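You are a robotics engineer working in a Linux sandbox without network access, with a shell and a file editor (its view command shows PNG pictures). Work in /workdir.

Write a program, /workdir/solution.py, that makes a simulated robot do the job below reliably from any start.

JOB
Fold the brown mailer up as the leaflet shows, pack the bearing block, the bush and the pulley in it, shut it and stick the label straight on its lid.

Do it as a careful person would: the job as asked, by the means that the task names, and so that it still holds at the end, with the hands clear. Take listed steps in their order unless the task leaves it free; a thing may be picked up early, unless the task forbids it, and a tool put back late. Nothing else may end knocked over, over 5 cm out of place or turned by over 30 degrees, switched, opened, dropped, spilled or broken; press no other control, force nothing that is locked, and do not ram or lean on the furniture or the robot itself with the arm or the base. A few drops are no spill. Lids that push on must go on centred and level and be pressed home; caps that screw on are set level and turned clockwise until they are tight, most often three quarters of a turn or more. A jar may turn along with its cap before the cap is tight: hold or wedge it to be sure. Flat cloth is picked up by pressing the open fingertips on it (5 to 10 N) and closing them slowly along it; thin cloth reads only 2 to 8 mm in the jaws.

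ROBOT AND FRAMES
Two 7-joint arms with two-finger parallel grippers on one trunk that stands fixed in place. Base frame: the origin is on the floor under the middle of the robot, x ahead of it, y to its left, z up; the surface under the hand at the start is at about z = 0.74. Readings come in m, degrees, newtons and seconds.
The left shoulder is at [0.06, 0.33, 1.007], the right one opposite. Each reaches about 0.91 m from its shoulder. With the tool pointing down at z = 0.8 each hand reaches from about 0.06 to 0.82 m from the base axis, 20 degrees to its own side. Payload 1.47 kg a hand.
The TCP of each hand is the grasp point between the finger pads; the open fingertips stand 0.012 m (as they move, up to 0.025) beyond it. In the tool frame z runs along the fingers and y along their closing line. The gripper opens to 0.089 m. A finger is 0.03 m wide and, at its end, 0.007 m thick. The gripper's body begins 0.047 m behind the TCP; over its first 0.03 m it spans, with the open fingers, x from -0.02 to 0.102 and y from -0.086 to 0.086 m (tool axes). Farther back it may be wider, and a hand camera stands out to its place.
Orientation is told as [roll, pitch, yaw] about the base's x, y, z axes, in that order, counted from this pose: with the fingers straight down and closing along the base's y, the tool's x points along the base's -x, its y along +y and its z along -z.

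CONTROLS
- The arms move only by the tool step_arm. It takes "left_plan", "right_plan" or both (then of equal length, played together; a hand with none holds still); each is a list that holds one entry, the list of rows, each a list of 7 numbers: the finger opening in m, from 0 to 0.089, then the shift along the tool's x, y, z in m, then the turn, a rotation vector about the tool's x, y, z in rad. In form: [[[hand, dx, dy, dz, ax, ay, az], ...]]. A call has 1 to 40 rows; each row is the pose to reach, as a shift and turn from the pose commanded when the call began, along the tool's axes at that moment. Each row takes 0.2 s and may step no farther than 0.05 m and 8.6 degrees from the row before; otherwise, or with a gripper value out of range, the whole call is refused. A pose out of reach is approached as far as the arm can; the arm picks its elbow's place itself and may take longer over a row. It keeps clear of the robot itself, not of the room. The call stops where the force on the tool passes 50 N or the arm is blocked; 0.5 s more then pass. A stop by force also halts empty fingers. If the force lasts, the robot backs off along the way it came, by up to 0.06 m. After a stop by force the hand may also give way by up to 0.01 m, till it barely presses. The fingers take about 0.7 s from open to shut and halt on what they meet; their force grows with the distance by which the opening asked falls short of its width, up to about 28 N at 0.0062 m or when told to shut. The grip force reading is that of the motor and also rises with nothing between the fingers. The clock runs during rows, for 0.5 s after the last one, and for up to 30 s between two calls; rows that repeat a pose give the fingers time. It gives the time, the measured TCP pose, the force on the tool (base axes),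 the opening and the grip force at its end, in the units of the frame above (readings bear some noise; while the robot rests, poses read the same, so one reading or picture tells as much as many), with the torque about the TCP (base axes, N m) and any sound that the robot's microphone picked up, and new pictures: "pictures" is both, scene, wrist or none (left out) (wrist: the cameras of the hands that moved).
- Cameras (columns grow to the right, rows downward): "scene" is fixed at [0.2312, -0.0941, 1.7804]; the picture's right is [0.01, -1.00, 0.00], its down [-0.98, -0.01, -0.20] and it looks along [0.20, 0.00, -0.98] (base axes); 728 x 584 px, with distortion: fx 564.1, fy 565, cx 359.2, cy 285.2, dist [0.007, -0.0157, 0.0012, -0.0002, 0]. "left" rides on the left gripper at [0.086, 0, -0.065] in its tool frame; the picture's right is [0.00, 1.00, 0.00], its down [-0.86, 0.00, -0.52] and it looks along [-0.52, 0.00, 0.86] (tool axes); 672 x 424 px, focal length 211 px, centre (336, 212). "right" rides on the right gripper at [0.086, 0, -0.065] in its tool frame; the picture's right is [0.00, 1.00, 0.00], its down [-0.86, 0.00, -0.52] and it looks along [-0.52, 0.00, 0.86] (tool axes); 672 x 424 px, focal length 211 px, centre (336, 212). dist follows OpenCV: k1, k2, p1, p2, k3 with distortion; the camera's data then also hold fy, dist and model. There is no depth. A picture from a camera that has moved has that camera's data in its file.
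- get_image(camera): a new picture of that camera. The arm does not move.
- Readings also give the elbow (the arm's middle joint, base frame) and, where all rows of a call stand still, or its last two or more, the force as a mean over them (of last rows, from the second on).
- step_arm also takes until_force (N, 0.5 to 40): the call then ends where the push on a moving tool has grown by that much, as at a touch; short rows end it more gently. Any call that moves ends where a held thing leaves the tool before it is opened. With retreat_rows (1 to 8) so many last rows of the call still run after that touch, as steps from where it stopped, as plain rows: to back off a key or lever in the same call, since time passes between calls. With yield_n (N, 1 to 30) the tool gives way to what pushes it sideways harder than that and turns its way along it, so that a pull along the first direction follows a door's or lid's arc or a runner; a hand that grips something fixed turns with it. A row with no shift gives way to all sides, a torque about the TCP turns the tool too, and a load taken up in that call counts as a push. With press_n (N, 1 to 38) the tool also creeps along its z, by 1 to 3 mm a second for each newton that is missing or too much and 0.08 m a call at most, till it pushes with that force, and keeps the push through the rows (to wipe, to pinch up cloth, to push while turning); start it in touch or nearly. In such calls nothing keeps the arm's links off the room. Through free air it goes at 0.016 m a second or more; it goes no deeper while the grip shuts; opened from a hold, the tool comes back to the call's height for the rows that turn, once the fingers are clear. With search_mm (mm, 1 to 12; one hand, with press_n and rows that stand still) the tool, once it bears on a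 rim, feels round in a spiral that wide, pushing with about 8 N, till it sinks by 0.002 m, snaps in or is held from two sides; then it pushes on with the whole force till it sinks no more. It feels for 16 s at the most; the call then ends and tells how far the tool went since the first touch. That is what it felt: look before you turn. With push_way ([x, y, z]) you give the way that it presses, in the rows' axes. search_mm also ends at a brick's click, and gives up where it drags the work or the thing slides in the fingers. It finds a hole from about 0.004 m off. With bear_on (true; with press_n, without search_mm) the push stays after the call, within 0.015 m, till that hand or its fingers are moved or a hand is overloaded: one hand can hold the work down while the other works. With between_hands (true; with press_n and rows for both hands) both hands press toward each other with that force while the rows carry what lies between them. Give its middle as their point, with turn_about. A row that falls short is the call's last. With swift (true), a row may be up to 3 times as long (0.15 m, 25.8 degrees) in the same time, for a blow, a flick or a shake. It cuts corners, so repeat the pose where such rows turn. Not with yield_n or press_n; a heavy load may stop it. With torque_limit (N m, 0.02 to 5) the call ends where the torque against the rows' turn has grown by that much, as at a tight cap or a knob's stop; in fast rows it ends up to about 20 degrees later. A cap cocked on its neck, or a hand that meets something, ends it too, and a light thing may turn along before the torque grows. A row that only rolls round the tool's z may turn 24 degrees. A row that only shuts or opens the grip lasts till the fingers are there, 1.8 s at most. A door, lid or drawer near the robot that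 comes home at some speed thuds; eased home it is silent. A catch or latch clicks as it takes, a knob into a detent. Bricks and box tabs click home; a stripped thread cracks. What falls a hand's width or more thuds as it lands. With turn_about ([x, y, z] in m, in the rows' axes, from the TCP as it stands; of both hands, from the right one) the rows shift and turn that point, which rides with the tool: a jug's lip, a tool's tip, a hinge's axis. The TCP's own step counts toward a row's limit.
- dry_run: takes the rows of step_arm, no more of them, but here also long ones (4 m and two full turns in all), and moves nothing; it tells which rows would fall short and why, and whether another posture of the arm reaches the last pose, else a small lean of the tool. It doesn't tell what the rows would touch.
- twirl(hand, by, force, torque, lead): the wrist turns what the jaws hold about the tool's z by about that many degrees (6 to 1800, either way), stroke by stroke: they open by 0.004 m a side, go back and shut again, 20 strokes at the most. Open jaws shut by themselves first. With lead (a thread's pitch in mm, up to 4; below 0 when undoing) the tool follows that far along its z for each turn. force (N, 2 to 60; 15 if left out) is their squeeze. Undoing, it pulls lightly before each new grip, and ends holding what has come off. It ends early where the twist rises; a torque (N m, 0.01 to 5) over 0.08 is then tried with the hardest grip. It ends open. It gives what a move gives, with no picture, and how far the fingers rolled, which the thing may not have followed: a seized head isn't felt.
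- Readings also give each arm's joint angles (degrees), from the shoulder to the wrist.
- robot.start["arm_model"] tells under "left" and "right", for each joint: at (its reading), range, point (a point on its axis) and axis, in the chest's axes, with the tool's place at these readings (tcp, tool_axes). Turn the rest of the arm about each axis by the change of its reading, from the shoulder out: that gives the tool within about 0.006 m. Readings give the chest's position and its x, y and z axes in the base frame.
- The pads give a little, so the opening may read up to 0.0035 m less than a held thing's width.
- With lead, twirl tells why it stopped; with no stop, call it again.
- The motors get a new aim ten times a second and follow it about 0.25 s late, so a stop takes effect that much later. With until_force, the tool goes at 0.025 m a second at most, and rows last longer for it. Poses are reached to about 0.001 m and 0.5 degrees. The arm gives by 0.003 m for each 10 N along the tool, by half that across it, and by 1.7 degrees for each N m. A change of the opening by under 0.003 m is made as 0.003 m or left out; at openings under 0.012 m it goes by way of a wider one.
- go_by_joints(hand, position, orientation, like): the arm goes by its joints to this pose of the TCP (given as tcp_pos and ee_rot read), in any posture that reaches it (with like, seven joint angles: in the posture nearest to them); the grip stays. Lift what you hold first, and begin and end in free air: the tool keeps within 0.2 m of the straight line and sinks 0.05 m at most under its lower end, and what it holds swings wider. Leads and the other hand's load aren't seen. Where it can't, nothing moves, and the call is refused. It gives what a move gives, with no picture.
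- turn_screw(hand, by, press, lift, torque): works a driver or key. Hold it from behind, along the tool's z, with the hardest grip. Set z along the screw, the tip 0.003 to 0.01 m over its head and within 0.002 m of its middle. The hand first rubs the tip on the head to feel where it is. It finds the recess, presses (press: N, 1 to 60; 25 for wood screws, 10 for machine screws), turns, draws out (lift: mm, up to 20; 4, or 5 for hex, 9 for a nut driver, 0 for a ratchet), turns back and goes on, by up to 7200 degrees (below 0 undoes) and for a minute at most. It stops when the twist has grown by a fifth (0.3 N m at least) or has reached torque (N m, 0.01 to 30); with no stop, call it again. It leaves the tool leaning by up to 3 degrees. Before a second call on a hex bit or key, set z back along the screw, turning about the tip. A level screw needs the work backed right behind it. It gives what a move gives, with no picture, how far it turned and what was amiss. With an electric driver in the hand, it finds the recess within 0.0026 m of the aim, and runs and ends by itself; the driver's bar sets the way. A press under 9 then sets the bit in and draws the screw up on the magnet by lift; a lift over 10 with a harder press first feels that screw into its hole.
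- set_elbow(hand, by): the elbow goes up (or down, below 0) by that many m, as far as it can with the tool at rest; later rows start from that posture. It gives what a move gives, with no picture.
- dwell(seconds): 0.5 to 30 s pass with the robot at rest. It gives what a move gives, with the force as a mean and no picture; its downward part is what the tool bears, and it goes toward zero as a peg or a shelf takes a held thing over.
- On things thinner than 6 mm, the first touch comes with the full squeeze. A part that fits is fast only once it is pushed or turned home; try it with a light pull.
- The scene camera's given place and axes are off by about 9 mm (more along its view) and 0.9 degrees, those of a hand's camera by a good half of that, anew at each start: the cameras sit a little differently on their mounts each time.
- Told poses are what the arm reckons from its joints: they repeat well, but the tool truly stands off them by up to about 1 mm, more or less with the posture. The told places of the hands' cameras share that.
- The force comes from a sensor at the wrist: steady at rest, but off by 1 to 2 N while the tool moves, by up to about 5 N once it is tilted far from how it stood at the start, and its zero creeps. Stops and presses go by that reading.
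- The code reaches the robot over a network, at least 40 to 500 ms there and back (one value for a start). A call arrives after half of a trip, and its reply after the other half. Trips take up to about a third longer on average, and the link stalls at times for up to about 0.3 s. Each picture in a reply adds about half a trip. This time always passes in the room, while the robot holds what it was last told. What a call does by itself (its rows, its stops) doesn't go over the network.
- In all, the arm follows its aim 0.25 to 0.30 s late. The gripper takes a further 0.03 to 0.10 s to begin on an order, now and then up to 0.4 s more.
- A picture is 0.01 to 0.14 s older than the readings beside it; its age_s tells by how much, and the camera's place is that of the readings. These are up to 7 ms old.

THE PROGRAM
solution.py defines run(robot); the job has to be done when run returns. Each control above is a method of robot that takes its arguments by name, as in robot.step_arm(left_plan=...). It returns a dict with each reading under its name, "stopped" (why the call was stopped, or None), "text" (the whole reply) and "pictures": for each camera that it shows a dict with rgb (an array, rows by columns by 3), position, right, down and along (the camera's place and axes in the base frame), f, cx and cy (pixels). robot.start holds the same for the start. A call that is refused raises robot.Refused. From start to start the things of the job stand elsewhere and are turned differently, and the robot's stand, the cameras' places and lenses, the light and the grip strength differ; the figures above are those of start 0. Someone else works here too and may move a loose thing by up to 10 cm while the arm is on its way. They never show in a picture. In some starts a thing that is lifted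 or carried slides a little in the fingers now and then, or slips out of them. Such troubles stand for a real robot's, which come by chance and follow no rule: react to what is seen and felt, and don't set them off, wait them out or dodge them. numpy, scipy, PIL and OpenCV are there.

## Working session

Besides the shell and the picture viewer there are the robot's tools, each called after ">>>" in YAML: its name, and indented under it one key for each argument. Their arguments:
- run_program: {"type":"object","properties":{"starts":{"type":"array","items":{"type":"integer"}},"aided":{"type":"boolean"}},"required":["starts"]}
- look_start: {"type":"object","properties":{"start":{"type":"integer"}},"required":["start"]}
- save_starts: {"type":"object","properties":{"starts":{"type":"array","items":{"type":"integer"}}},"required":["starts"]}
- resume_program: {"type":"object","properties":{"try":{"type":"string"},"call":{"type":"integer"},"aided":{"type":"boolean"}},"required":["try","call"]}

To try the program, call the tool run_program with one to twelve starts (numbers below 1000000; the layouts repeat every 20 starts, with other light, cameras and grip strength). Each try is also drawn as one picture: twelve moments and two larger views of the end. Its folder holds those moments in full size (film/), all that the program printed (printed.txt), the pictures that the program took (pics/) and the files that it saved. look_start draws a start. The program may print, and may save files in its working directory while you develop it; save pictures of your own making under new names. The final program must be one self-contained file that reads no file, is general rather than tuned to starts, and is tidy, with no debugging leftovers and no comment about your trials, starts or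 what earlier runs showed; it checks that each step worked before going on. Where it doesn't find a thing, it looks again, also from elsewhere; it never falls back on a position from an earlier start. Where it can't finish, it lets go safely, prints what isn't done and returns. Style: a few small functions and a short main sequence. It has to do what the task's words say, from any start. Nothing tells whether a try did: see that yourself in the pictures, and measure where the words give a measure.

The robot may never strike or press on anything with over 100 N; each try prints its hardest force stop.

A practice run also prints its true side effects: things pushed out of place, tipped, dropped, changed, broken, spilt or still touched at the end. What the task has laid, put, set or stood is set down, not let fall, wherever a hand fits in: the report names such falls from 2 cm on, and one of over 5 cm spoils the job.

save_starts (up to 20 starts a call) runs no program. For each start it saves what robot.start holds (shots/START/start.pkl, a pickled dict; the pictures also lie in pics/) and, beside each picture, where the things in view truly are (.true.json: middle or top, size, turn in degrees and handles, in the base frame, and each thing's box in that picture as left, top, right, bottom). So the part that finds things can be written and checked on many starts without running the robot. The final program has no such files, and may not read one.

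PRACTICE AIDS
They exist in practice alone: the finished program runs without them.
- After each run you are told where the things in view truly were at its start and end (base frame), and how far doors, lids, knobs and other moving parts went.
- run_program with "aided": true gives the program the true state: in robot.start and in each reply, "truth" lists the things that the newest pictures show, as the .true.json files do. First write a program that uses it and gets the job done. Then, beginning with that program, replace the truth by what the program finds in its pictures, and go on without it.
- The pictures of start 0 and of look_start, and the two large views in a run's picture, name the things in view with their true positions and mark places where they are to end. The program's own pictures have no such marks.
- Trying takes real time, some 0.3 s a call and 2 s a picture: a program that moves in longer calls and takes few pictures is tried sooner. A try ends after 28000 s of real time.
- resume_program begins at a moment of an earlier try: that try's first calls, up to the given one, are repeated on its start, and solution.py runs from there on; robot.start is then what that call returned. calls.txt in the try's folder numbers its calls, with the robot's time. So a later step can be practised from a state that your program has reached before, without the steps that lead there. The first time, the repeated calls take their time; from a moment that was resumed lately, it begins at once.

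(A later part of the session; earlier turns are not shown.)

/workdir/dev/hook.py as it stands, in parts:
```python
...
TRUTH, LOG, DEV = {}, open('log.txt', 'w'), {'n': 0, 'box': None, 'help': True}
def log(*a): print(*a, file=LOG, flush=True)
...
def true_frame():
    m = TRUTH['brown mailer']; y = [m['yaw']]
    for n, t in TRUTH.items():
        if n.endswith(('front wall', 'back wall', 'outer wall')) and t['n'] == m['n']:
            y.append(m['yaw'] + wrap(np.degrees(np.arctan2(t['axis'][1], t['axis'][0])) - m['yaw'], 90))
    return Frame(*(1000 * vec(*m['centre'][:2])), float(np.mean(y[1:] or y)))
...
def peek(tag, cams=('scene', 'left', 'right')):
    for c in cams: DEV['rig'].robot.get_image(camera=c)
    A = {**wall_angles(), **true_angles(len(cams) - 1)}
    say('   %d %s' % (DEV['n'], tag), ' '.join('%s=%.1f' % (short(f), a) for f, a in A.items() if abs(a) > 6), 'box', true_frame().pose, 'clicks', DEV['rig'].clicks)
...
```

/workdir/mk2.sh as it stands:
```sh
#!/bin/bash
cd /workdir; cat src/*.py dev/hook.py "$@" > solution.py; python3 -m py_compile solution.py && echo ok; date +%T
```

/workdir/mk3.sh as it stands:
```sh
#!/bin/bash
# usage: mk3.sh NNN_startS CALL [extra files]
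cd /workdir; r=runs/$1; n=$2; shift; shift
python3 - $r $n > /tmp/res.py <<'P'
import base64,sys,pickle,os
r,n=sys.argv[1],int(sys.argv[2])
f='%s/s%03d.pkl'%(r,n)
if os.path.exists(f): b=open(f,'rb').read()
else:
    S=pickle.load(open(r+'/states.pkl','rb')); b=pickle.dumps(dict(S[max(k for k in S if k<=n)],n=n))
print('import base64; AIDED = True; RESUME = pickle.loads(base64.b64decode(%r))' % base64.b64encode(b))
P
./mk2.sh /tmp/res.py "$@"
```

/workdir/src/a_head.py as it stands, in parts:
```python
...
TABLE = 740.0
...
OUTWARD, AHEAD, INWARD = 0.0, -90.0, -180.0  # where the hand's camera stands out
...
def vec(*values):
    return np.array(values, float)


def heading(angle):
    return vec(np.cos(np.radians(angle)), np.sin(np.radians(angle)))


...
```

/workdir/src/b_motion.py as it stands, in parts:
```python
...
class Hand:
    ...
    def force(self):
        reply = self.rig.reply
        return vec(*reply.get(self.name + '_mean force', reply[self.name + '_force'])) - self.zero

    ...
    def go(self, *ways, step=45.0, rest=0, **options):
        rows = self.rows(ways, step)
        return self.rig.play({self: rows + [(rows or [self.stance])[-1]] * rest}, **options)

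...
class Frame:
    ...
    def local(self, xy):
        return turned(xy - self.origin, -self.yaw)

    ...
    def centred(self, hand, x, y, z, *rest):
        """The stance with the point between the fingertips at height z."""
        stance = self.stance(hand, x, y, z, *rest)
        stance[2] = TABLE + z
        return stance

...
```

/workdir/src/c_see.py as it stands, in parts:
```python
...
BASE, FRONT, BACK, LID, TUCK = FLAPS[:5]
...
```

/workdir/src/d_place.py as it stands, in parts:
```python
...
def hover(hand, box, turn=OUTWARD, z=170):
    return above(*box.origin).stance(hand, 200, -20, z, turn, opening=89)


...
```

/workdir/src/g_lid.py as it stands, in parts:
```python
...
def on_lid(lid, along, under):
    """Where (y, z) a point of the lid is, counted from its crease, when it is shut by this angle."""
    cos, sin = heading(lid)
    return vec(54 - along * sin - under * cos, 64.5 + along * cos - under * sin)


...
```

```bash
cd /workdir; sed -n '/===== bend the tuck/,$p' runs/115_start26/log.txt | grep -v "stand_back" | cut -c1-230 | head -75; cat runs/115_start26/printed.txt | cut -c1-200
```

```text
===== bend the tuck 322
323 t=691 hold_top<bend l tip [105.7   0.4] 67.6 err [ 0.   0.4 -0.7] F [ 1.8 -0.1] -0.5 op 24.5 q3 -62 q7 -42 
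324 t=693 hold_top<bend l tip [107.3   0.7] 55.6 err [-2.2 -4.9 10.7] F [-0.4 -3.3] 18.4 op 27.2 q3 -60 q7 -46 
325 t=693 LOOK confirm<hold_top [0.68]  at [475.  -17.   93.4] tilt 0 err [ 0.  -0.   0.1] rL=90/86
326 t=703 bend_tuck<bend r tip [62.4 52.2] 202.5 err [0.4 0.2 0.5] F [-0.1  0. ] 0.9 op 4.8 q3 -103 q7 -140 
327 t=707 bend_tuck<bend r tip [62.2 22.1] 154.6 err [ 0.2 -1.3  2.1] F [-0.  -1.9] 4.5 op 5.3 q3 -124 q7 -30 
328 t=710 bend_tuck<bend r tip [170.3  22.9] 184.1 err [0.3 0.3 0.1] F [-0.2 -0.6] 0.9 op 24.0 q3 -121 q7 -77 
334 t=722 LOOK inspect<bend [0.84, 0.73]  at [475.  -17.   93.4] tilt 0 err [-0.1  0.4  0.1] t=60/-99 rL=90/86
===== bend the wing 334
335 t=728 hold_top<bend l tip [105.5  -0.1] 68.7 err [-0.2 -0.1  0.4] F [ 2.1 -0.4] -0.6 op 23.6 q3 -59 q7 -40 
336 t=730 hold_top<bend l tip [106.7   0.2] 55.8 err [-2.9 -5.5 10.9] F [ 0.2 -2.9] 18.0 op 26.4 q3 -56 q7 -45 
337 t=730 LOOK confirm<hold_top [0.82]  at [475.  -17.   93.4] tilt 0 err [0.3 0.3 0.1] t=60/-99 rL=90/86
338 t=739 bend_wing<bend r tip [133.7 107.6] 108.2 err [0.7 0.6 0.2] F [-0.1 -0.4] 0.5 op 55.6 q3 -36 q7 -149 
339 t=744 bend_wing<bend r tip [55.7 51.9] 108.9 err [ 2.7 -1.1  0.9] F [ 5.6 -0.7] 2.5 op 8.0 q3 -28 q7 -145 
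340 t=747 bend_wing<bend r tip [175.3  50. ] 143.7 err [0.5 0.6 0.7] F [ 0.1 -0.3] 0.6 op 55.9 q3 -36 q7 -144 
345 t=757 LOOK inspect<bend [0.87, 0.81]  at [475.  -16.   93.4] tilt 0 err [-0.4  0.7  0. ] t=60/-99 rL=90/86 wR=94/92
===== bend the wing 345
346 t=762 hold_top<bend r tip [105.2   0. ] 68.0 err [-0.5  0.  -0.2] F [ 0.3 -0.1] 0.6 op 23.6 q3 -15 q7 -41 
347 t=765 hold_top<bend r tip [106.9   0.3] 56.2 err [-1.4 -6.  11.1] F [-1.5 -3.1] 17.4 op 26.0 q3 -14 q7 -45 
348 t=765 LOOK confirm<hold_top [0.84]  at [475.  -16.   93.4] tilt 0 err [-0.5  0.9 -0.1] t=60/-99 wR=93/92
349 t=773 bend_wing<bend l tip [133.5 107.6] 107.9 err [ 0.5  0.6 -0.1] F [ 2.5 -0.3] -0.9 op 55.9 q3 -77 q7 -138 
350 t=778 bend_wing<bend l tip [55.4 51.2] 108.8 err [ 2.4 -1.8  0.8] F [ 7.3 -0.9] 1.3 op 8.0 q3 -95 q7 -138 
351 t=781 bend_wing<bend l tip [174.5  50.3] 142.9 err [-0.3  1.  -0.1] F [ 2.2 -0. ] -0.8 op 55.6 q3 -80 q7 -130 
355 t=789 LOOK inspect<bend [0.83, 0.83]  at [475.  -17.   93.4] tilt 0 err [ 0.2  0.8 -0.1] t=60/-99 rL=90/86 iwL=90/93 wR=94/92 wL=86/91
===== shut the lid 355
356 t=795 hold_top<close r tip [106.4  -0.2] 68.1 err [ 0.8 -0.2 -0.2] F [ 0.  -0.1] 0.4 op 23.6 q3 -22 q7 -42 
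357 t=797 hold_top<close r tip [106.6   0.2] 56.3 err [-1.7 -6.  11.2] F [-1.6 -3.4] 17.3 op 26.0 q3 -22 q7 -46 
358 t=797 LOOK confirm<hold_top [0.78]  at [475.  -17.   93.4] tilt 0 err [-0.   1.  -0.3] t=60/-99 wR=93/92 wL=85/91
359 t=801 close_lid<close l tip [ 0.  22.2] 156.5 err [0.  0.5 0.3] F [ 0.3 -0.6] -0.5 op 88.4 q3 -4 q7 157 
360 t=804 close_lid<close l tip [  0.2 -45.9] 131.5 err [ 0.2 -0.4  1.4] F [-0.4  0.8] 2.2 op 88.7 q3 -12 q7 148 
361 t=807 close_lid<close l tip [  0.5 -22.7] 112.5 err [ 0.5 -2.5  3.3] F [-1.4 -2.7] 4.2 op 35.2 q3 -3 q7 122 
362 t=810 close_lid<close l tip [ -0.2 -32.3] 95.4 err [-0.2 -1.   9.7] F [2.6 2.1] 16.7 op 39.6 q3 0 q7 121 
363 t=813 close_lid<close l tip [ -0.3 -41.7] 87.3 err [-0.3  0.7  1. ] F [-0.6 -0.6] 2.2 op 44.9 q3 -15 q7 149 
364 t=814 close_lid<close l tip [ -0.5 -41.5] 75.7 err [-0.5  2.3  4. ] F [2.8 4.9] 8.5 op 46.1 q3 -15 q7 149 
365 t=816 close_lid<close l tip [ -0.4 -43.5] 133.8 err [-0.4  0.1  0.1] F [ 0.5 -0.4] -0.4 op 44.9 q3 -15 q7 147 
369 t=822 LOOK inspect<shut [0.77, 0.77]  at [475.  -17.   93.4] tilt 0 err [-0.1 -0.8 -0.2] l=48/-99 t=47/47 rL=90/86 iwL=90/93 wR=92/92 wL=85/91
370 t=828 hold_top<close r tip [105.7   0.5] 68.0 err [-0.   0.5 -0.2] F [ 0.1 -0.1] 0.4 op 24.0 q3 -27 q7 -42 
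371 t=830 hold_top<close r tip [106.6   0. ] 55.9 err [-1.8 -6.2 10.9] F [-1.5 -3.1] 17.9 op 26.4 q3 -26 q7 -46 
372 t=830 LOOK confirm<hold_top [0.78]  at [475.  -17.   93.4] tilt 0 err [-0.4 -0.4  0. ] l=48/47 t=46/47 wR=92/92 wL=85/91
373 t=834 close_lid<close l tip [ -0.2 -32.6] 142.7 err [-0.2  0.6  0.6] F [ 0.2 -0.4] -0.5 op 88.7 q3 -12 q7 149 
374 t=836 close_lid<close l tip [  0.5 -45.2] 130.4 err [0.5 0.3 0.3] F [ 0.2 -0.4] -0.4 op 88.7 q3 -12 q7 148 
375 t=839 close_lid<close l tip [  0.3 -21.2] 111.3 err [ 0.3 -1.1  2.1] F [-0.9 -3. ] 2.5 op 35.5 q3 -3 q7 122 
376 t=841 close_lid<close l tip [  0.3 -33.1] 88.9 err [ 0.3 -1.7  3.2] F [-0.7 -3.8] 3.6 op 35.5 q3 -0 q7 120 
377 t=844 close_lid<close l tip [  0.1 -42. ] 87.0 err [0.1 0.4 0.7] F [-0.1 -0.9] 0.9 op 45.2 q3 -16 q7 149 
378 t=846 close_lid<close l tip [ -0.1 -41.2] 75.8 err [-0.1  2.5  4.1] F [3.  4.3] 8.1 op 46.4 q3 -16 q7 149 
379 t=847 close_lid<close l tip [  0.5 -43.5] 133.3 err [ 0.5  0.1 -0.4] F [ 0.4 -0.4] -0.8 op 45.6 q3 -16 q7 147 
383 t=852 LOOK inspect<shut [0.75, 0.76]  at [473.  -17.   93.4] tilt 0 err [-0.3 -1.4  0.2] l=50/-99 t=49/48 rL=90/86 iwL=90/94 wR=91/92 wL=84/91
384 t=858 hold_top<close r tip [105.7   0.7] 68.0 err [ 0.   0.7 -0.3] F [ 0.1 -0.5] 0.6 op 23.6 q3 -33 q7 -42 
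385 t=860 hold_top<close r tip [106.8   0.2] 56.0 err [-1.5 -6.  11. ] F [-1.4 -3.5] 17.5 op 26.0 q3 -32 q7 -46 
386 t=860 LOOK confirm<hold_top [0.82]  at [473.  -17.   93.4] tilt 0 err [-0.9 -1.2  0.3] l=51/50 t=48/48 wR=90/92 wL=84/91
387 t=864 close_lid<close l tip [ -0.8 -34.6] 141.0 err [-0.8  0.6  0.4] F [ 0.1 -0. ] -0.5 op 88.7 q3 -11 q7 150 
388 t=867 close_lid<close l tip [  0.1 -45.5] 129.8 err [ 0.1 -0.  -0.3] F [ 0.4 -0.3] -0.6 op 88.7 q3 -11 q7 149 
389 t=870 close_lid<close l tip [  0.6 -21.3] 111.2 err [ 0.6 -1.1  2. ] F [-0.3 -2.6] 2.5 op 35.2 q3 -2 q7 122 
390 t=872 close_lid<close l tip [  0.6 -32.7] 87.6 err [ 0.6 -1.4  1.9] F [ 0.3 -3.4] 2.4 op 36.4 q3 0 q7 121 
391 t=875 close_lid<close l tip [ -0.  -41.9] 86.7 err [-0.   0.5  0.4] F [-0.5 -0.7] 1.1 op 44.9 q3 -15 q7 150 
392 t=877 close_lid<close l tip [ -0.6 -41.4] 75.8 err [-0.6  2.3  4.1] F [3.6 4.8] 8.7 op 46.1 q3 -15 q7 150 
393 t=878 close_lid<close l tip [  0.3 -42.6] 133.7 err [0.3 1.  0. ] F [ 0.5 -0.3] -0.9 op 44.9 q3 -15 q7 148 
397 t=884 LOOK inspect<shut [0.77, 0.81]  at [471. -18.  94.] tilt 0 err [ 0.6 -1.6  0.2] l=52/-99 t=48/48 rL=90/85 iwL=90/94 wR=89/92 wL=83/91
398 t=890 hold_top<close r tip [106.   -0.1] 67.9 err [ 0.3 -0.1 -0.4] F [ 0.  -0.2] 0.6 op 23.6 q3 -39 q7 -44 
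399 t=892 hold_top<close r tip [106.6   0.3] 56.0 err [-1.6 -5.9 10.9] F [-2.1 -3.7] 18.3 op 26.4 q3 -38 q7 -48 
400 t=892 LOOK confirm<hold_top [0.77]  at [471. -18.  94.] tilt 0 err [-0.  -1.5  0.3] l=52/51 t=48/48 wR=88/92 wL=83/91
401 t=896 close_lid<close l tip [ -0.2 -34.4] 140.3 err [-0.2  0.8 -0.3] F [ 0.2 -0.7] -1.0 op 88.7 q3 -11 q7 151 
402 t=898 close_lid<close l tip [  0.4 -44.8] 130.4 err [0.4 0.6 0.3] F [ 0.4 -0.4] -0.8 op 88.7 q3 -11 q7 150 
403 t=901 close_lid<close l tip [  0.7 -21.6] 111.4 err [ 0.7 -1.4  2.2] F [-0.2 -3.1] 2.1 op 35.2 q3 -2 q7 123 
404 t=904 close_lid<close l tip [  0.6 -32.9] 87.7 err [ 0.6 -1.6  2. ] F [ 0.7 -3. ] 2.6 op 38.4 q3 0 q7 121 
405 t=906 close_lid<close l tip [  0.2 -41.8] 87.1 err [0.2 0.6 0.8] F [-0.3 -0.6] 0.7 op 44.4 q3 -15 q7 151 
406 t=908 close_lid<close l tip [ -0.4 -41.4] 75.6 err [-0.4  2.3  3.9] F [3.5 4.7] 8.7 op 45.6 q3 -15 q7 151 
407 t=910 close_lid<close l tip [  0.5 -42.6] 133.3 err [ 0.5  1.1 -0.4] F [ 0.4 -0.5] -1.0 op 44.9 q3 -15 q7 149 
411 t=916 LOOK inspect<shut [0.76, 0.8]  at [470.  -18.   94.6] tilt 0 err [ 0.2 -1.5 -0.2] l=53/-99 t=48/47 rL=90/85 iwL=90/94 wR=88/92 wL=82/91
412 t=922 hold_top<close r tip [105.7  -0.1] 67.6 err [ 0.  -0.1 -0.7] F [0.5 0. ] 0.2 op 24.5 q3 -48 q7 -45 
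413 t=924 hold_top<close r tip [106.7   0.4] 55.8 err [-1.5 -5.9 10.7] F [-2.  -4.1] 17.1 op 26.9 q3 -46 q7 -49 
414 t=924 LOOK confirm<hold_top [0.78]  at [470.  -18.   94.6] tilt 0 err [-0.3 -1.1  0. ] l=53/52 t=47/47 wR=87/92 wL=82/91
415 t=927 close_lid<close l tip [  0.2 -34.6] 140.9 err [0.2 0.6 0.3] F [ 0.4 -0.7] -0.4 op 88.4 q3 -11 q7 151 
416 t=930 close_lid<close l tip [  0.1 -45.1] 129.6 err [ 0.1  0.3 -0.5] F [ 0.4 -0.6] -0.5 op 88.4 q3 -12 q7 150 
417 t=933 close_lid<close l tip [  0.6 -21.6] 111.4 err [ 0.6 -1.5  2.2] F [-0.2 -3.6] 2.7 op 35.2 q3 -3 q7 123 
survey err [-1.  -0.1] -0.2 [0.82, 0.82, 0.84, 0.82, 0.89, 0.79] [-2.7  1.4 -7.2  0.6  0.1 -0. ] [-3.6 -6.3  4.8 -0.6  0.4  0.2]
Gave up: could not shut the lid. Not done: shut the lid, stick the label on.
steps intplac@39 thecrea@95 bacwall@124 frowall@137 earin@149 earin@165 sidwall@180 sidwall@223 beabloc@253 thebush@273 thepull@293 thetuck@322 thewing@334 thewing@345 thelid@355 end@429
label [-426.6   60.2] yaw -21 [0.815, 0.816]
```

```bash
cd /workdir; cat > dev/x16.py <<'E'
def experiment(rig, box, parts, label, edge):
    hand = rig.left
    def behind(lid, lean, opening, up=0.0):
        y, z = on_lid(lid, 76.5, -1.5 - up) + opening / 2 * heading(lean) * (-1, 1)
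        return box.centred(hand, 0, y, z, OUTWARD, (0, lean), opening)

    def pinch(lid, tuck):
        cos, sin = heading(tuck)
        gap = on_lid(lid, 104.5 + 30 * cos + 1.5 * sin, 30 * sin - 1.5 * cos) - on_lid(lid, 76.5, -1.5)
        return behind(lid, np.degrees(np.arctan2(gap[1], -gap[0])), np.linalg.norm(gap))
    def pk(tag):
        peek('%s F %s' % (tag, hand.force()), ['scene', 'right'])
        t = true_frame()
        for n in ('tuck flap', 'lid', 'left lid wing', 'right lid wing', 'front wall', 'back wall'):
            d = TRUTH.get('brown mailer ' + n)
            if d and d['n'] >= DEV['n'] - 1: log('      ', n, t.local(1000 * vec(*d['centre'][:2])), 1000 * d['centre'][2] - TABLE, d['now'])
    start = behind(np.clip(box[LID] - 5, 0, 45), 20, 89, 8)
    hand.go(hover(hand, box, OUTWARD, 245), start + vec(0, 0, 90, 0, 0, 0, 0), start, rest=1)
    for ways in ([behind(lid, 20, 89) for lid in np.linspace(np.clip(box[LID] - 5, 0, 45), 50, 6)],
                 [behind(50, 20, 60)] + [pinch(50, tuck) for tuck in (60, 75, 90, 102, 112)],
                 [pinch(56, 112)], [pinch(62, 111)], [pinch(67, 107)],
                 [behind(68, 10, 50), behind(75, 20, 45, 1), behind(82, 20, 45, 2)],
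                 [behind(90, 20, 45, 2), behind(93, 20, 45, 2)]):
        hand.go(*ways, step=10, rest=2); pk('')
    hand.go(behind(90, 20, 45, 60), step=20); pk('end')
E
./mk3.sh 115_start26 358 dev/x16.py
```

```text
ok
17:24:11
```

>>> resume_program:
  try: "115_start26"
  call: 358
  aided: true

```text
start 26: the program ran to its end; ended at 823 s after 25 calls; force stops 0; side effects: ship box lid is still touched; ship box left roll is still touched; picture: runs/119_start26/film.png
truly, at the start (base frame, m): brown mailer middle [0.453, 0.035, 0.741], turned -140.0 degrees; bearing block middle [0.382, 0.26, 0.748], turned -55.0 degrees; brown mailer inside top [0.455, 0.032, 0.743], turned -140.0 degrees; bush middle [0.472, 0.285, 0.748], turned -31.0 degrees; pulley middle [0.623, 0.231, 0.748], turned 140.0 degrees; label middle [0.443, -0.448, 0.815], turned -106.0 degrees; brown mailer left front ear middle [0.491, 0.175, 0.741], turned to -0.0 degrees (shut 90.0, open 0.0); brown mailer front wall middle [0.398, 0.101, 0.741], turned to 0.0 degrees (shut 90.0, open 0.0); brown mailer right back ear middle [0.415, -0.106, 0.741], turned to 0.0 degrees (shut 90.0, open 0.0); brown mailer right outer wall middle [0.352, -0.048, 0.741], turned to -0.0 degrees (shut 90.0, open 0.0); brown mailer right wall top middle [0.325, -0.07, 0.741], turned to 0.0 degrees (shut 90.0, open 0.0); brown mailer right inner wall middle [0.299, -0.092, 0.741], turned to 0.0 degrees (shut 90.0, open 0.0); brown mailer left outer wall middle [0.553, 0.118, 0.741], turned to -0.0 degrees (shut 90.0, open 0.0); brown mailer left wall top middle [0.58, 0.14, 0.741], turned to 0.0 degrees (shut 90.0, open 0.0); brown mailer left inner wall middle [0.606,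 0.162, 0.741], turned to 0.0 degrees (shut 90.0, open 0.0); brown mailer right lid wing middle [0.476, -0.166, 0.741], turned to 0.0 degrees (shut 90.0, open 0.0)
truly, at the end (base frame, m): brown mailer middle [0.474, -0.017, 0.741], turned 93.0 degrees; bearing block middle [0.471, 0.032, 0.751], turned 2.0 degrees; brown mailer inside top [0.47, -0.018, 0.743], turned 93.0 degrees; bush middle [0.451, -0.018, 0.751], turned -27.0 degrees; pulley middle [0.487, -0.06, 0.751], turned 140.0 degrees; brown mailer left wall top middle [0.48, -0.112, 0.805], turned to 87.5 degrees (shut 90.0, open 0.0); brown mailer tuck flap middle [0.531, -0.014, 0.866], turned to 47.9 degrees (shut 90.0, open 0.0); brown mailer left lid wing middle [0.482, -0.103, 0.819], turned to 91.8 degrees (shut 90.0, open 0.0); brown mailer left outer wall middle [0.48, -0.116, 0.773], turned to 89.6 degrees (shut 90.0, open 0.0); brown mailer left inner wall middle [0.48, -0.109, 0.774], turned to 91.9 degrees (shut 90.0, open 0.0); brown mailer left front ear middle [0.51, -0.111, 0.771], turned to 89.5 degrees (shut 90.0, open 0.0); brown mailer lid middle [0.463, -0.018, 0.837], turned to 49.9 degrees (shut 90.0, open 0.0); brown mailer right lid wing middle [0.472, 0.069, 0.819], turned to 91.2 degrees (shut 90.0, open 0.0); brown mailer front wall middle [0.528, -0.014, 0.773], turned to 90.4 degrees (shut 90.0, open 0.0); brown mailer right wall top middle [0.469, 0.078, 0.805], turned to 85.8 degrees (shut 90.0, open 0.0); brown mailer back wall middle [0.421, -0.02, 0.773], turned to 91.2 degrees (shut 90.0, open 0.0)
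truly, parts that move: brown mailer left front ear turns from 90 (shut) to 0 (open) degrees: -0 at the start, -8.2 to 162.3 on the way, 89.5 at the end; brown mailer front wall turns from 90 (shut) to 0 (open) degrees: 0 at the start, 0 to 140.4 on the way, 90.4 at the end; brown mailer right back ear turns from 90 (shut) to 0 (open) degrees: 0 at the start, -16.1 to 165 on the way, 89.5 at the end; brown mailer right outer wall turns from 90 (shut) to 0 (open) degrees: -0 at the start, -0 to 90.4 on the way, 89.6 at the end; brown mailer right wall top turns from 90 (shut) to 0 (open) degrees: 0 at the start, -0.1 to 87.6 on the way, 85.8 at the end; brown mailer right inner wall turns from 90 (shut) to 0 (open) degrees: 0 at the start, 0 to 131 on the way, 93.1 at the end; brown mailer left outer wall turns from 90 (shut) to 0 (open) degrees: -0 at the start, -1 to 90.4 on the way, 89.6 at the end; brown mailer left wall top turns from 90 (shut) to 0 (open) degrees: 0 at the start, -0.6 to 92.6 on the way, 87.5 at the end
   362  F [-0.6 -0.3  2.3] fw=89.5 bw=91.2 l=46.4 t=58.5 feR=89.5 beR=89.5 owR=89.6 rR=87.4 rL=86.2 iwR=91.9 wR=91.8 wL=91.3 box [475.  -17.   93.4] clicks 2
   365  F [2.4 0.6 4. ] fw=89.5 bw=90.9 l=49.1 t=105.4 feR=89.5 owR=89.6 rR=87.4 rL=86.2 iwR=91.9 wR=91.8 wL=91.2 box [475.  -17.   93.4] clicks 2
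   368  F [ 2.3 -0.5  3.5] fw=89.5 bw=90.8 l=55.4 t=105.5 feR=89.5 owR=89.6 rR=87.4 rL=86.2 iwR=91.9 wR=91.8 wL=91.2 box [474.  -17.   93.4] clicks 2
   371  F [-0.2  0.9  7.5] fw=89.6 l=58.2 t=104.9 feR=89.5 owR=89.6 rR=87.5 rL=86.2 iwR=91.9 wR=91.8 wL=91.2 box [474.  -17.   93.4] clicks 2
   374  F [-4.   2.4 16.8] fw=87.4 l=57.9 t=103.1 feR=89.5 owR=89.6 rR=87.5 rL=86.1 iwR=91.9 wR=91.8 wL=91.2 box [474.  -17.   93.4] clicks 2
   377  F [ 0.6 -0.2  2.2] fw=89.4 l=78.6 t=59.2 feR=89.5 owR=89.6 rR=87.5 rL=85.8 iwR=91.9 wR=91.8 wL=91.2 box [474.  -17.   93.4] clicks 2
   380  F [-4.7  2.6  8.4] fw=90.3 l=85.9 t=47.9 feR=89.5 owR=89.6 rR=87.5 rL=85.8 iwR=91.9 wR=91.8 wL=91.2 box [474.  -17.   93.4] clicks 2
   383 end F [ 0.4  0.3 -0.3] fw=90.4 bw=91.2 l=49.9 t=47.9 feR=89.5 owR=89.6 rR=87.5 rL=85.8 iwR=91.9 wR=91.8 wL=91.2 box [474.  -17.   93.4] clicks 2
steps  end@383
label [-428.4   56.8] yaw -19 [0.815, 0.816]
```

```bash
cd /workdir; sed -i 's/(60, 75, 90, 102, 112)\]/(60, 75, 90, 102, 112, 124)]/; s/pinch(56, 112)/pinch(56, 124)/; s/pinch(62, 111)/pinch(62, 122)/; s/pinch(67, 107)/pinch(67, 114)/' dev/x16.py src/g_lid.py; grep -n "pinch(" src/g_lid.py; ./mk3.sh 115_start26 358 dev/x16.py; for s in 25 27 30; do sed -n '/===== lock a side wall/,/===== pack/p' runs/115_start$s/log.txt | grep -v "stand_back" | grep -B6 -A2 "passed its limit" | cut -c1-200; done
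```

```text
51:    def pinch(lid, tuck):
59:                 [behind(50, 20, 60)] + [pinch(50, tuck) for tuck in (60, 75, 90, 102, 112, 124)],
60:                 [pinch(56, 124), pinch(62, 122), pinch(67, 114)],
ok
17:45:08
187 t=479 lever<lift_flap l tip [210.   1.] 64.7 err [0.1 1.  0. ] F [-0.   0.6] 0.7 op 24.5 q3 -11 q7 -13 
188 t=480 lift_flap<close_side l tip [247.7  -0.1] 63.2 err [-0.8 -0.1  0.5] F [-0.2  0.5] 0.3 op 24.5 q3 -14 q7 -18 
189 t=482 roll_side<close_side l tip [219.1   0.9] 12.3 err [-0.   0.9  0.1] F [-0.1  0.6] 0.7 op 35.5 q3 -11 q7 -36 
190 t=489 roll_side<close_side l tip [47.5  0.1] 111.4 err [-0.2  0.1  0.1] F [0.6 0.9] 1.2 op 36.0 q3 -1 q7 -4 
191 t=496 roll_side<close_side l tip [85.2 -2.6] 41.7 err [ 4.  -2.6  4.7] F [5.3 5.7] 20.9 op 46.0 q3 -8 q7 19 
192 t=499 squeeze<flatten_side l tip [85.6 20. ] 33.2 err [-3.9 -6.   7.2] F [-3.7 -3.2] 14.3 op 30.0 q3 -5 q7 10 
193 t=502 squeeze<flatten_side l tip [80.8 18.4] 31.4 err [0. 0. 0.] F [1.  3.2] 8.0 op 42.8 q3 -5 q7 12 stopped in row 7 (left hand): the force on the tool passed its limit at 55 N (the readings are 
194 t=504 close_side<fold l tip [77.3 13. ] 50.5 err [-3.5 -5.4  5.5] F [-4.4 -4.5] 14.8 op 83.3 q3 -5 q7 12 
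200 t=513 LOOK inspect<close_side [0.61, 0.91]  at [467.   99.   83.1] tilt 0 err [-0.4 -0.2 -0.1] fw=85/84 bw=83/84 feR=74/76 feL=82/86 beR=84/-99 beL=86/86 owL=52/51 rL=12/50 iwL=71/47
137 t=321 lever<lift_flap l tip [209.5   0.3] 65.2 err [-0.5  0.3  0.5] F [-0.1  0.3] 0.6 op 24.5 q3 -15 q7 -16 
138 t=322 lift_flap<close_side l tip [248.7   0.4] 62.5 err [ 0.3  0.4 -0.1] F [-0.3  0.2] 0.7 op 24.5 q3 -17 q7 -22 
139 t=323 roll_side<close_side l tip [219.1  -0.1] 12.0 err [ 0.  -0.1 -0.1] F [-0.3 -0. ] 0.5 op 36.4 q3 -15 q7 -40 
140 t=329 roll_side<close_side l tip [47.9  0.6] 111.2 err [ 0.2  0.6 -0.1] F [ 0.1 -0.3] 1.9 op 36.4 q3 -4 q7 -7 
141 t=335 roll_side<close_side l tip [84.6 -2.1] 40.7 err [ 3.4 -2.1  3.7] F [5.5 0.5] 9.6 op 47.5 q3 -4 q7 18 
142 t=338 squeeze<flatten_side l tip [86.2 20.5] 32.6 err [-3.3 -5.5  6.6] F [-4.6 -3.6] 14.1 op 33.1 q3 -7 q7 7 
143 t=340 squeeze<flatten_side l tip [80.1 19.3] 30.6 err [0. 0. 0.] F [-0.4  2.1] 8.0 op 46.1 q3 -7 q7 9 stopped in row 7 (left hand): the force on the tool passed its limit at 53 N (the readings are
144 t=342 close_side<fold l tip [77.8 12.8] 50.5 err [-2.3 -6.6  5.5] F [-3.6 -5. ] 16.2 op 82.8 q3 -7 q7 9 
151 t=350 LOOK inspect<close_side [0.62, 0.88]  at [456. 129.  86.] tilt 0 err [ 0.2 -0.6 -0. ] fw=85/84 bw=83/84 feR=77/79 feL=78/85 beR=84/-99 beL=87/86 owL=51/51 rL=27/51 iwL=71/46
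```

>>> resume_program:
  try: "115_start26"
  call: 358
  aided: true

```text
start 26: the program ran to its end; ended at 822 s after 25 calls; force stops 0; side effects: ship box left roll is still touched; picture: runs/120_start26/film.png
truly, at the start (base frame, m): brown mailer middle [0.453, 0.035, 0.741], turned -140.0 degrees; bearing block middle [0.382, 0.26, 0.748], turned -55.0 degrees; brown mailer inside top [0.455, 0.032, 0.743], turned -140.0 degrees; bush middle [0.472, 0.285, 0.748], turned -31.0 degrees; pulley middle [0.623, 0.231, 0.748], turned 140.0 degrees; label middle [0.443, -0.448, 0.815], turned -106.0 degrees; brown mailer left front ear middle [0.491, 0.175, 0.741], turned to -0.0 degrees (shut 90.0, open 0.0); brown mailer front wall middle [0.398, 0.101, 0.741], turned to 0.0 degrees (shut 90.0, open 0.0); brown mailer right back ear middle [0.415, -0.106, 0.741], turned to 0.0 degrees (shut 90.0, open 0.0); brown mailer right outer wall middle [0.352, -0.048, 0.741], turned to -0.0 degrees (shut 90.0, open 0.0); brown mailer right wall top middle [0.325, -0.07, 0.741], turned to 0.0 degrees (shut 90.0, open 0.0); brown mailer right inner wall middle [0.299, -0.092, 0.741], turned to 0.0 degrees (shut 90.0, open 0.0); brown mailer left outer wall middle [0.553, 0.118, 0.741], turned to -0.0 degrees (shut 90.0, open 0.0); brown mailer left wall top middle [0.58, 0.14, 0.741], turned to 0.0 degrees (shut 90.0, open 0.0); brown mailer left inner wall middle [0.606, 0.162, 0.741], turned to 0.0 degrees (shut 90.0, open 0.0); brown mailer right lid wing middle [0.476, -0.166, 0.741], turned to 0.0 degrees (shut 90.0, open 0.0)
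truly, at the end (base frame, m): brown mailer middle [0.474, -0.017, 0.741], turned 93.0 degrees; bearing block middle [0.471, 0.033, 0.751], turned 2.0 degrees; brown mailer inside top [0.47, -0.017, 0.743], turned 93.0 degrees; bush middle [0.451, -0.018, 0.751], turned -27.0 degrees; pulley middle [0.487, -0.06, 0.751], turned 140.0 degrees; brown mailer left wall top middle [0.48, -0.112, 0.805], turned to 87.5 degrees (shut 90.0, open 0.0); brown mailer left outer wall middle [0.48, -0.116, 0.773], turned to 89.6 degrees (shut 90.0, open 0.0); brown mailer left lid wing middle [0.478, -0.103, 0.78], turned to 91.8 degrees (shut 90.0, open 0.0); brown mailer left inner wall middle [0.479, -0.108, 0.774], turned to 91.9 degrees (shut 90.0, open 0.0); brown mailer left front ear middle [0.51, -0.11, 0.772], turned to 89.5 degrees (shut 90.0, open 0.0); brown mailer lid middle [0.474, -0.017, 0.803], turned to 90.7 degrees (shut 90.0, open 0.0); brown mailer tuck flap middle [0.525, -0.014, 0.773], turned to 88.9 degrees (shut 90.0, open 0.0); brown mailer front wall middle [0.528, -0.014, 0.773], turned to 89.2 degrees (shut 90.0, open 0.0); brown mailer right wall top middle [0.469, 0.078, 0.805], turned to 86.1 degrees (shut 90.0, open 0.0); brown mailer back wall middle [0.421, -0.02, 0.773], turned to 91.2 degrees (shut 90.0, open 0.0); brown mailer right lid wing middle [0.468, 0.069, 0.78], turned to 91.2 degrees (shut 90.0, open 0.0)
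truly, parts that move: brown mailer left front ear turns from 90 (shut) to 0 (open) degrees: -0 at the start, -0 to 89.5 on the way, 89.5 at the end; brown mailer front wall turns from 90 (shut) to 0 (open) degrees: 0 at the start, 0 to 89.5 on the way, 89.2 at the end; brown mailer right back ear turns from 90 (shut) to 0 (open) degrees: 0 at the start, 0 to 0 on the way, 0 at the end; brown mailer right outer wall turns from 90 (shut) to 0 (open) degrees: -0 at the start, -0 to -0 on the way, -0 at the end; brown mailer right wall top turns from 90 (shut) to 0 (open) degrees: 0 at the start, 0 to 86.3 on the way, 86.1 at the end; brown mailer right inner wall turns from 90 (shut) to 0 (open) degrees: 0 at the start, 0 to 0 on the way, 0 at the end; brown mailer left outer wall turns from 90 (shut) to 0 (open) degrees: -0 at the start, -0 to 89.6 on the way, 89.6 at the end; brown mailer left wall top turns from 90 (shut) to 0 (open) degrees: 0 at the start, 0 to 87.5 on the way, 87.5 at the end
   362  F [-0.7 -0.6  2.2] fw=89.5 bw=91.2 l=46.6 t=58.5 feR=89.5 owR=89.6 rR=87.4 rL=86.2 iwR=91.9 wR=91.8 wL=91.3 box [475.  -17.   93.4] clicks 2
   365  F [ 2.9 -1.   4.6] fw=89.5 bw=90.3 l=49.5 t=114.2 feR=89.5 owR=89.6 rR=87.4 rL=86.2 iwR=91.9 wR=91.8 wL=91.2 box [475.  -17.   93.4] clicks 2
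   368  F [ 2.7 -0.3  3.8] fw=89.5 l=54.9 t=115.6 feR=89.5 owR=89.6 rR=87.4 rL=86.2 iwR=91.9 wR=91.8 wL=91.2 box [474.  -17.   93.4] clicks 2
   371  F [ 2.1 -1.5  3.6] fw=89.5 l=60.5 t=115.4 feR=89.5 owR=89.6 rR=87.5 rL=86.2 iwR=91.9 wR=91.8 wL=91.2 box [474.  -17.   93.4] clicks 2
   374  F [ 1.  -0.3  3.6] fw=89.5 l=64.4 t=108.3 feR=89.5 owR=89.6 rR=87.5 rL=86.2 iwR=91.9 wR=91.8 wL=91.2 box [474.  -17.   93.4] clicks 2
   377  F [0.7 0.  2.1] fw=89.0 l=77.9 t=99.4 feR=89.5 owR=89.6 rR=87.5 rL=86.1 iwR=91.9 wR=91.8 wL=91.2 box [474.  -17.   93.4] clicks 2
   380  F [ 0.9 -0.2  1.4] fw=89.1 bw=91.2 l=90.7 t=88.9 feR=89.5 owR=89.6 rR=87.5 rL=86.1 iwR=91.9 wR=91.8 box [474.  -17.   93.4] clicks 2
   383 end F [ 0.3  0.3 -0.5] fw=89.2 bw=91.2 l=90.7 t=88.9 feR=89.5 owR=89.6 rR=87.5 rL=86.1 iwR=91.9 wR=91.8 wL=91.2 box [474.  -17.   93.4] clicks 2
steps  end@383
label [-428.4   56.8] yaw -19 [0.815, 0.816]
```

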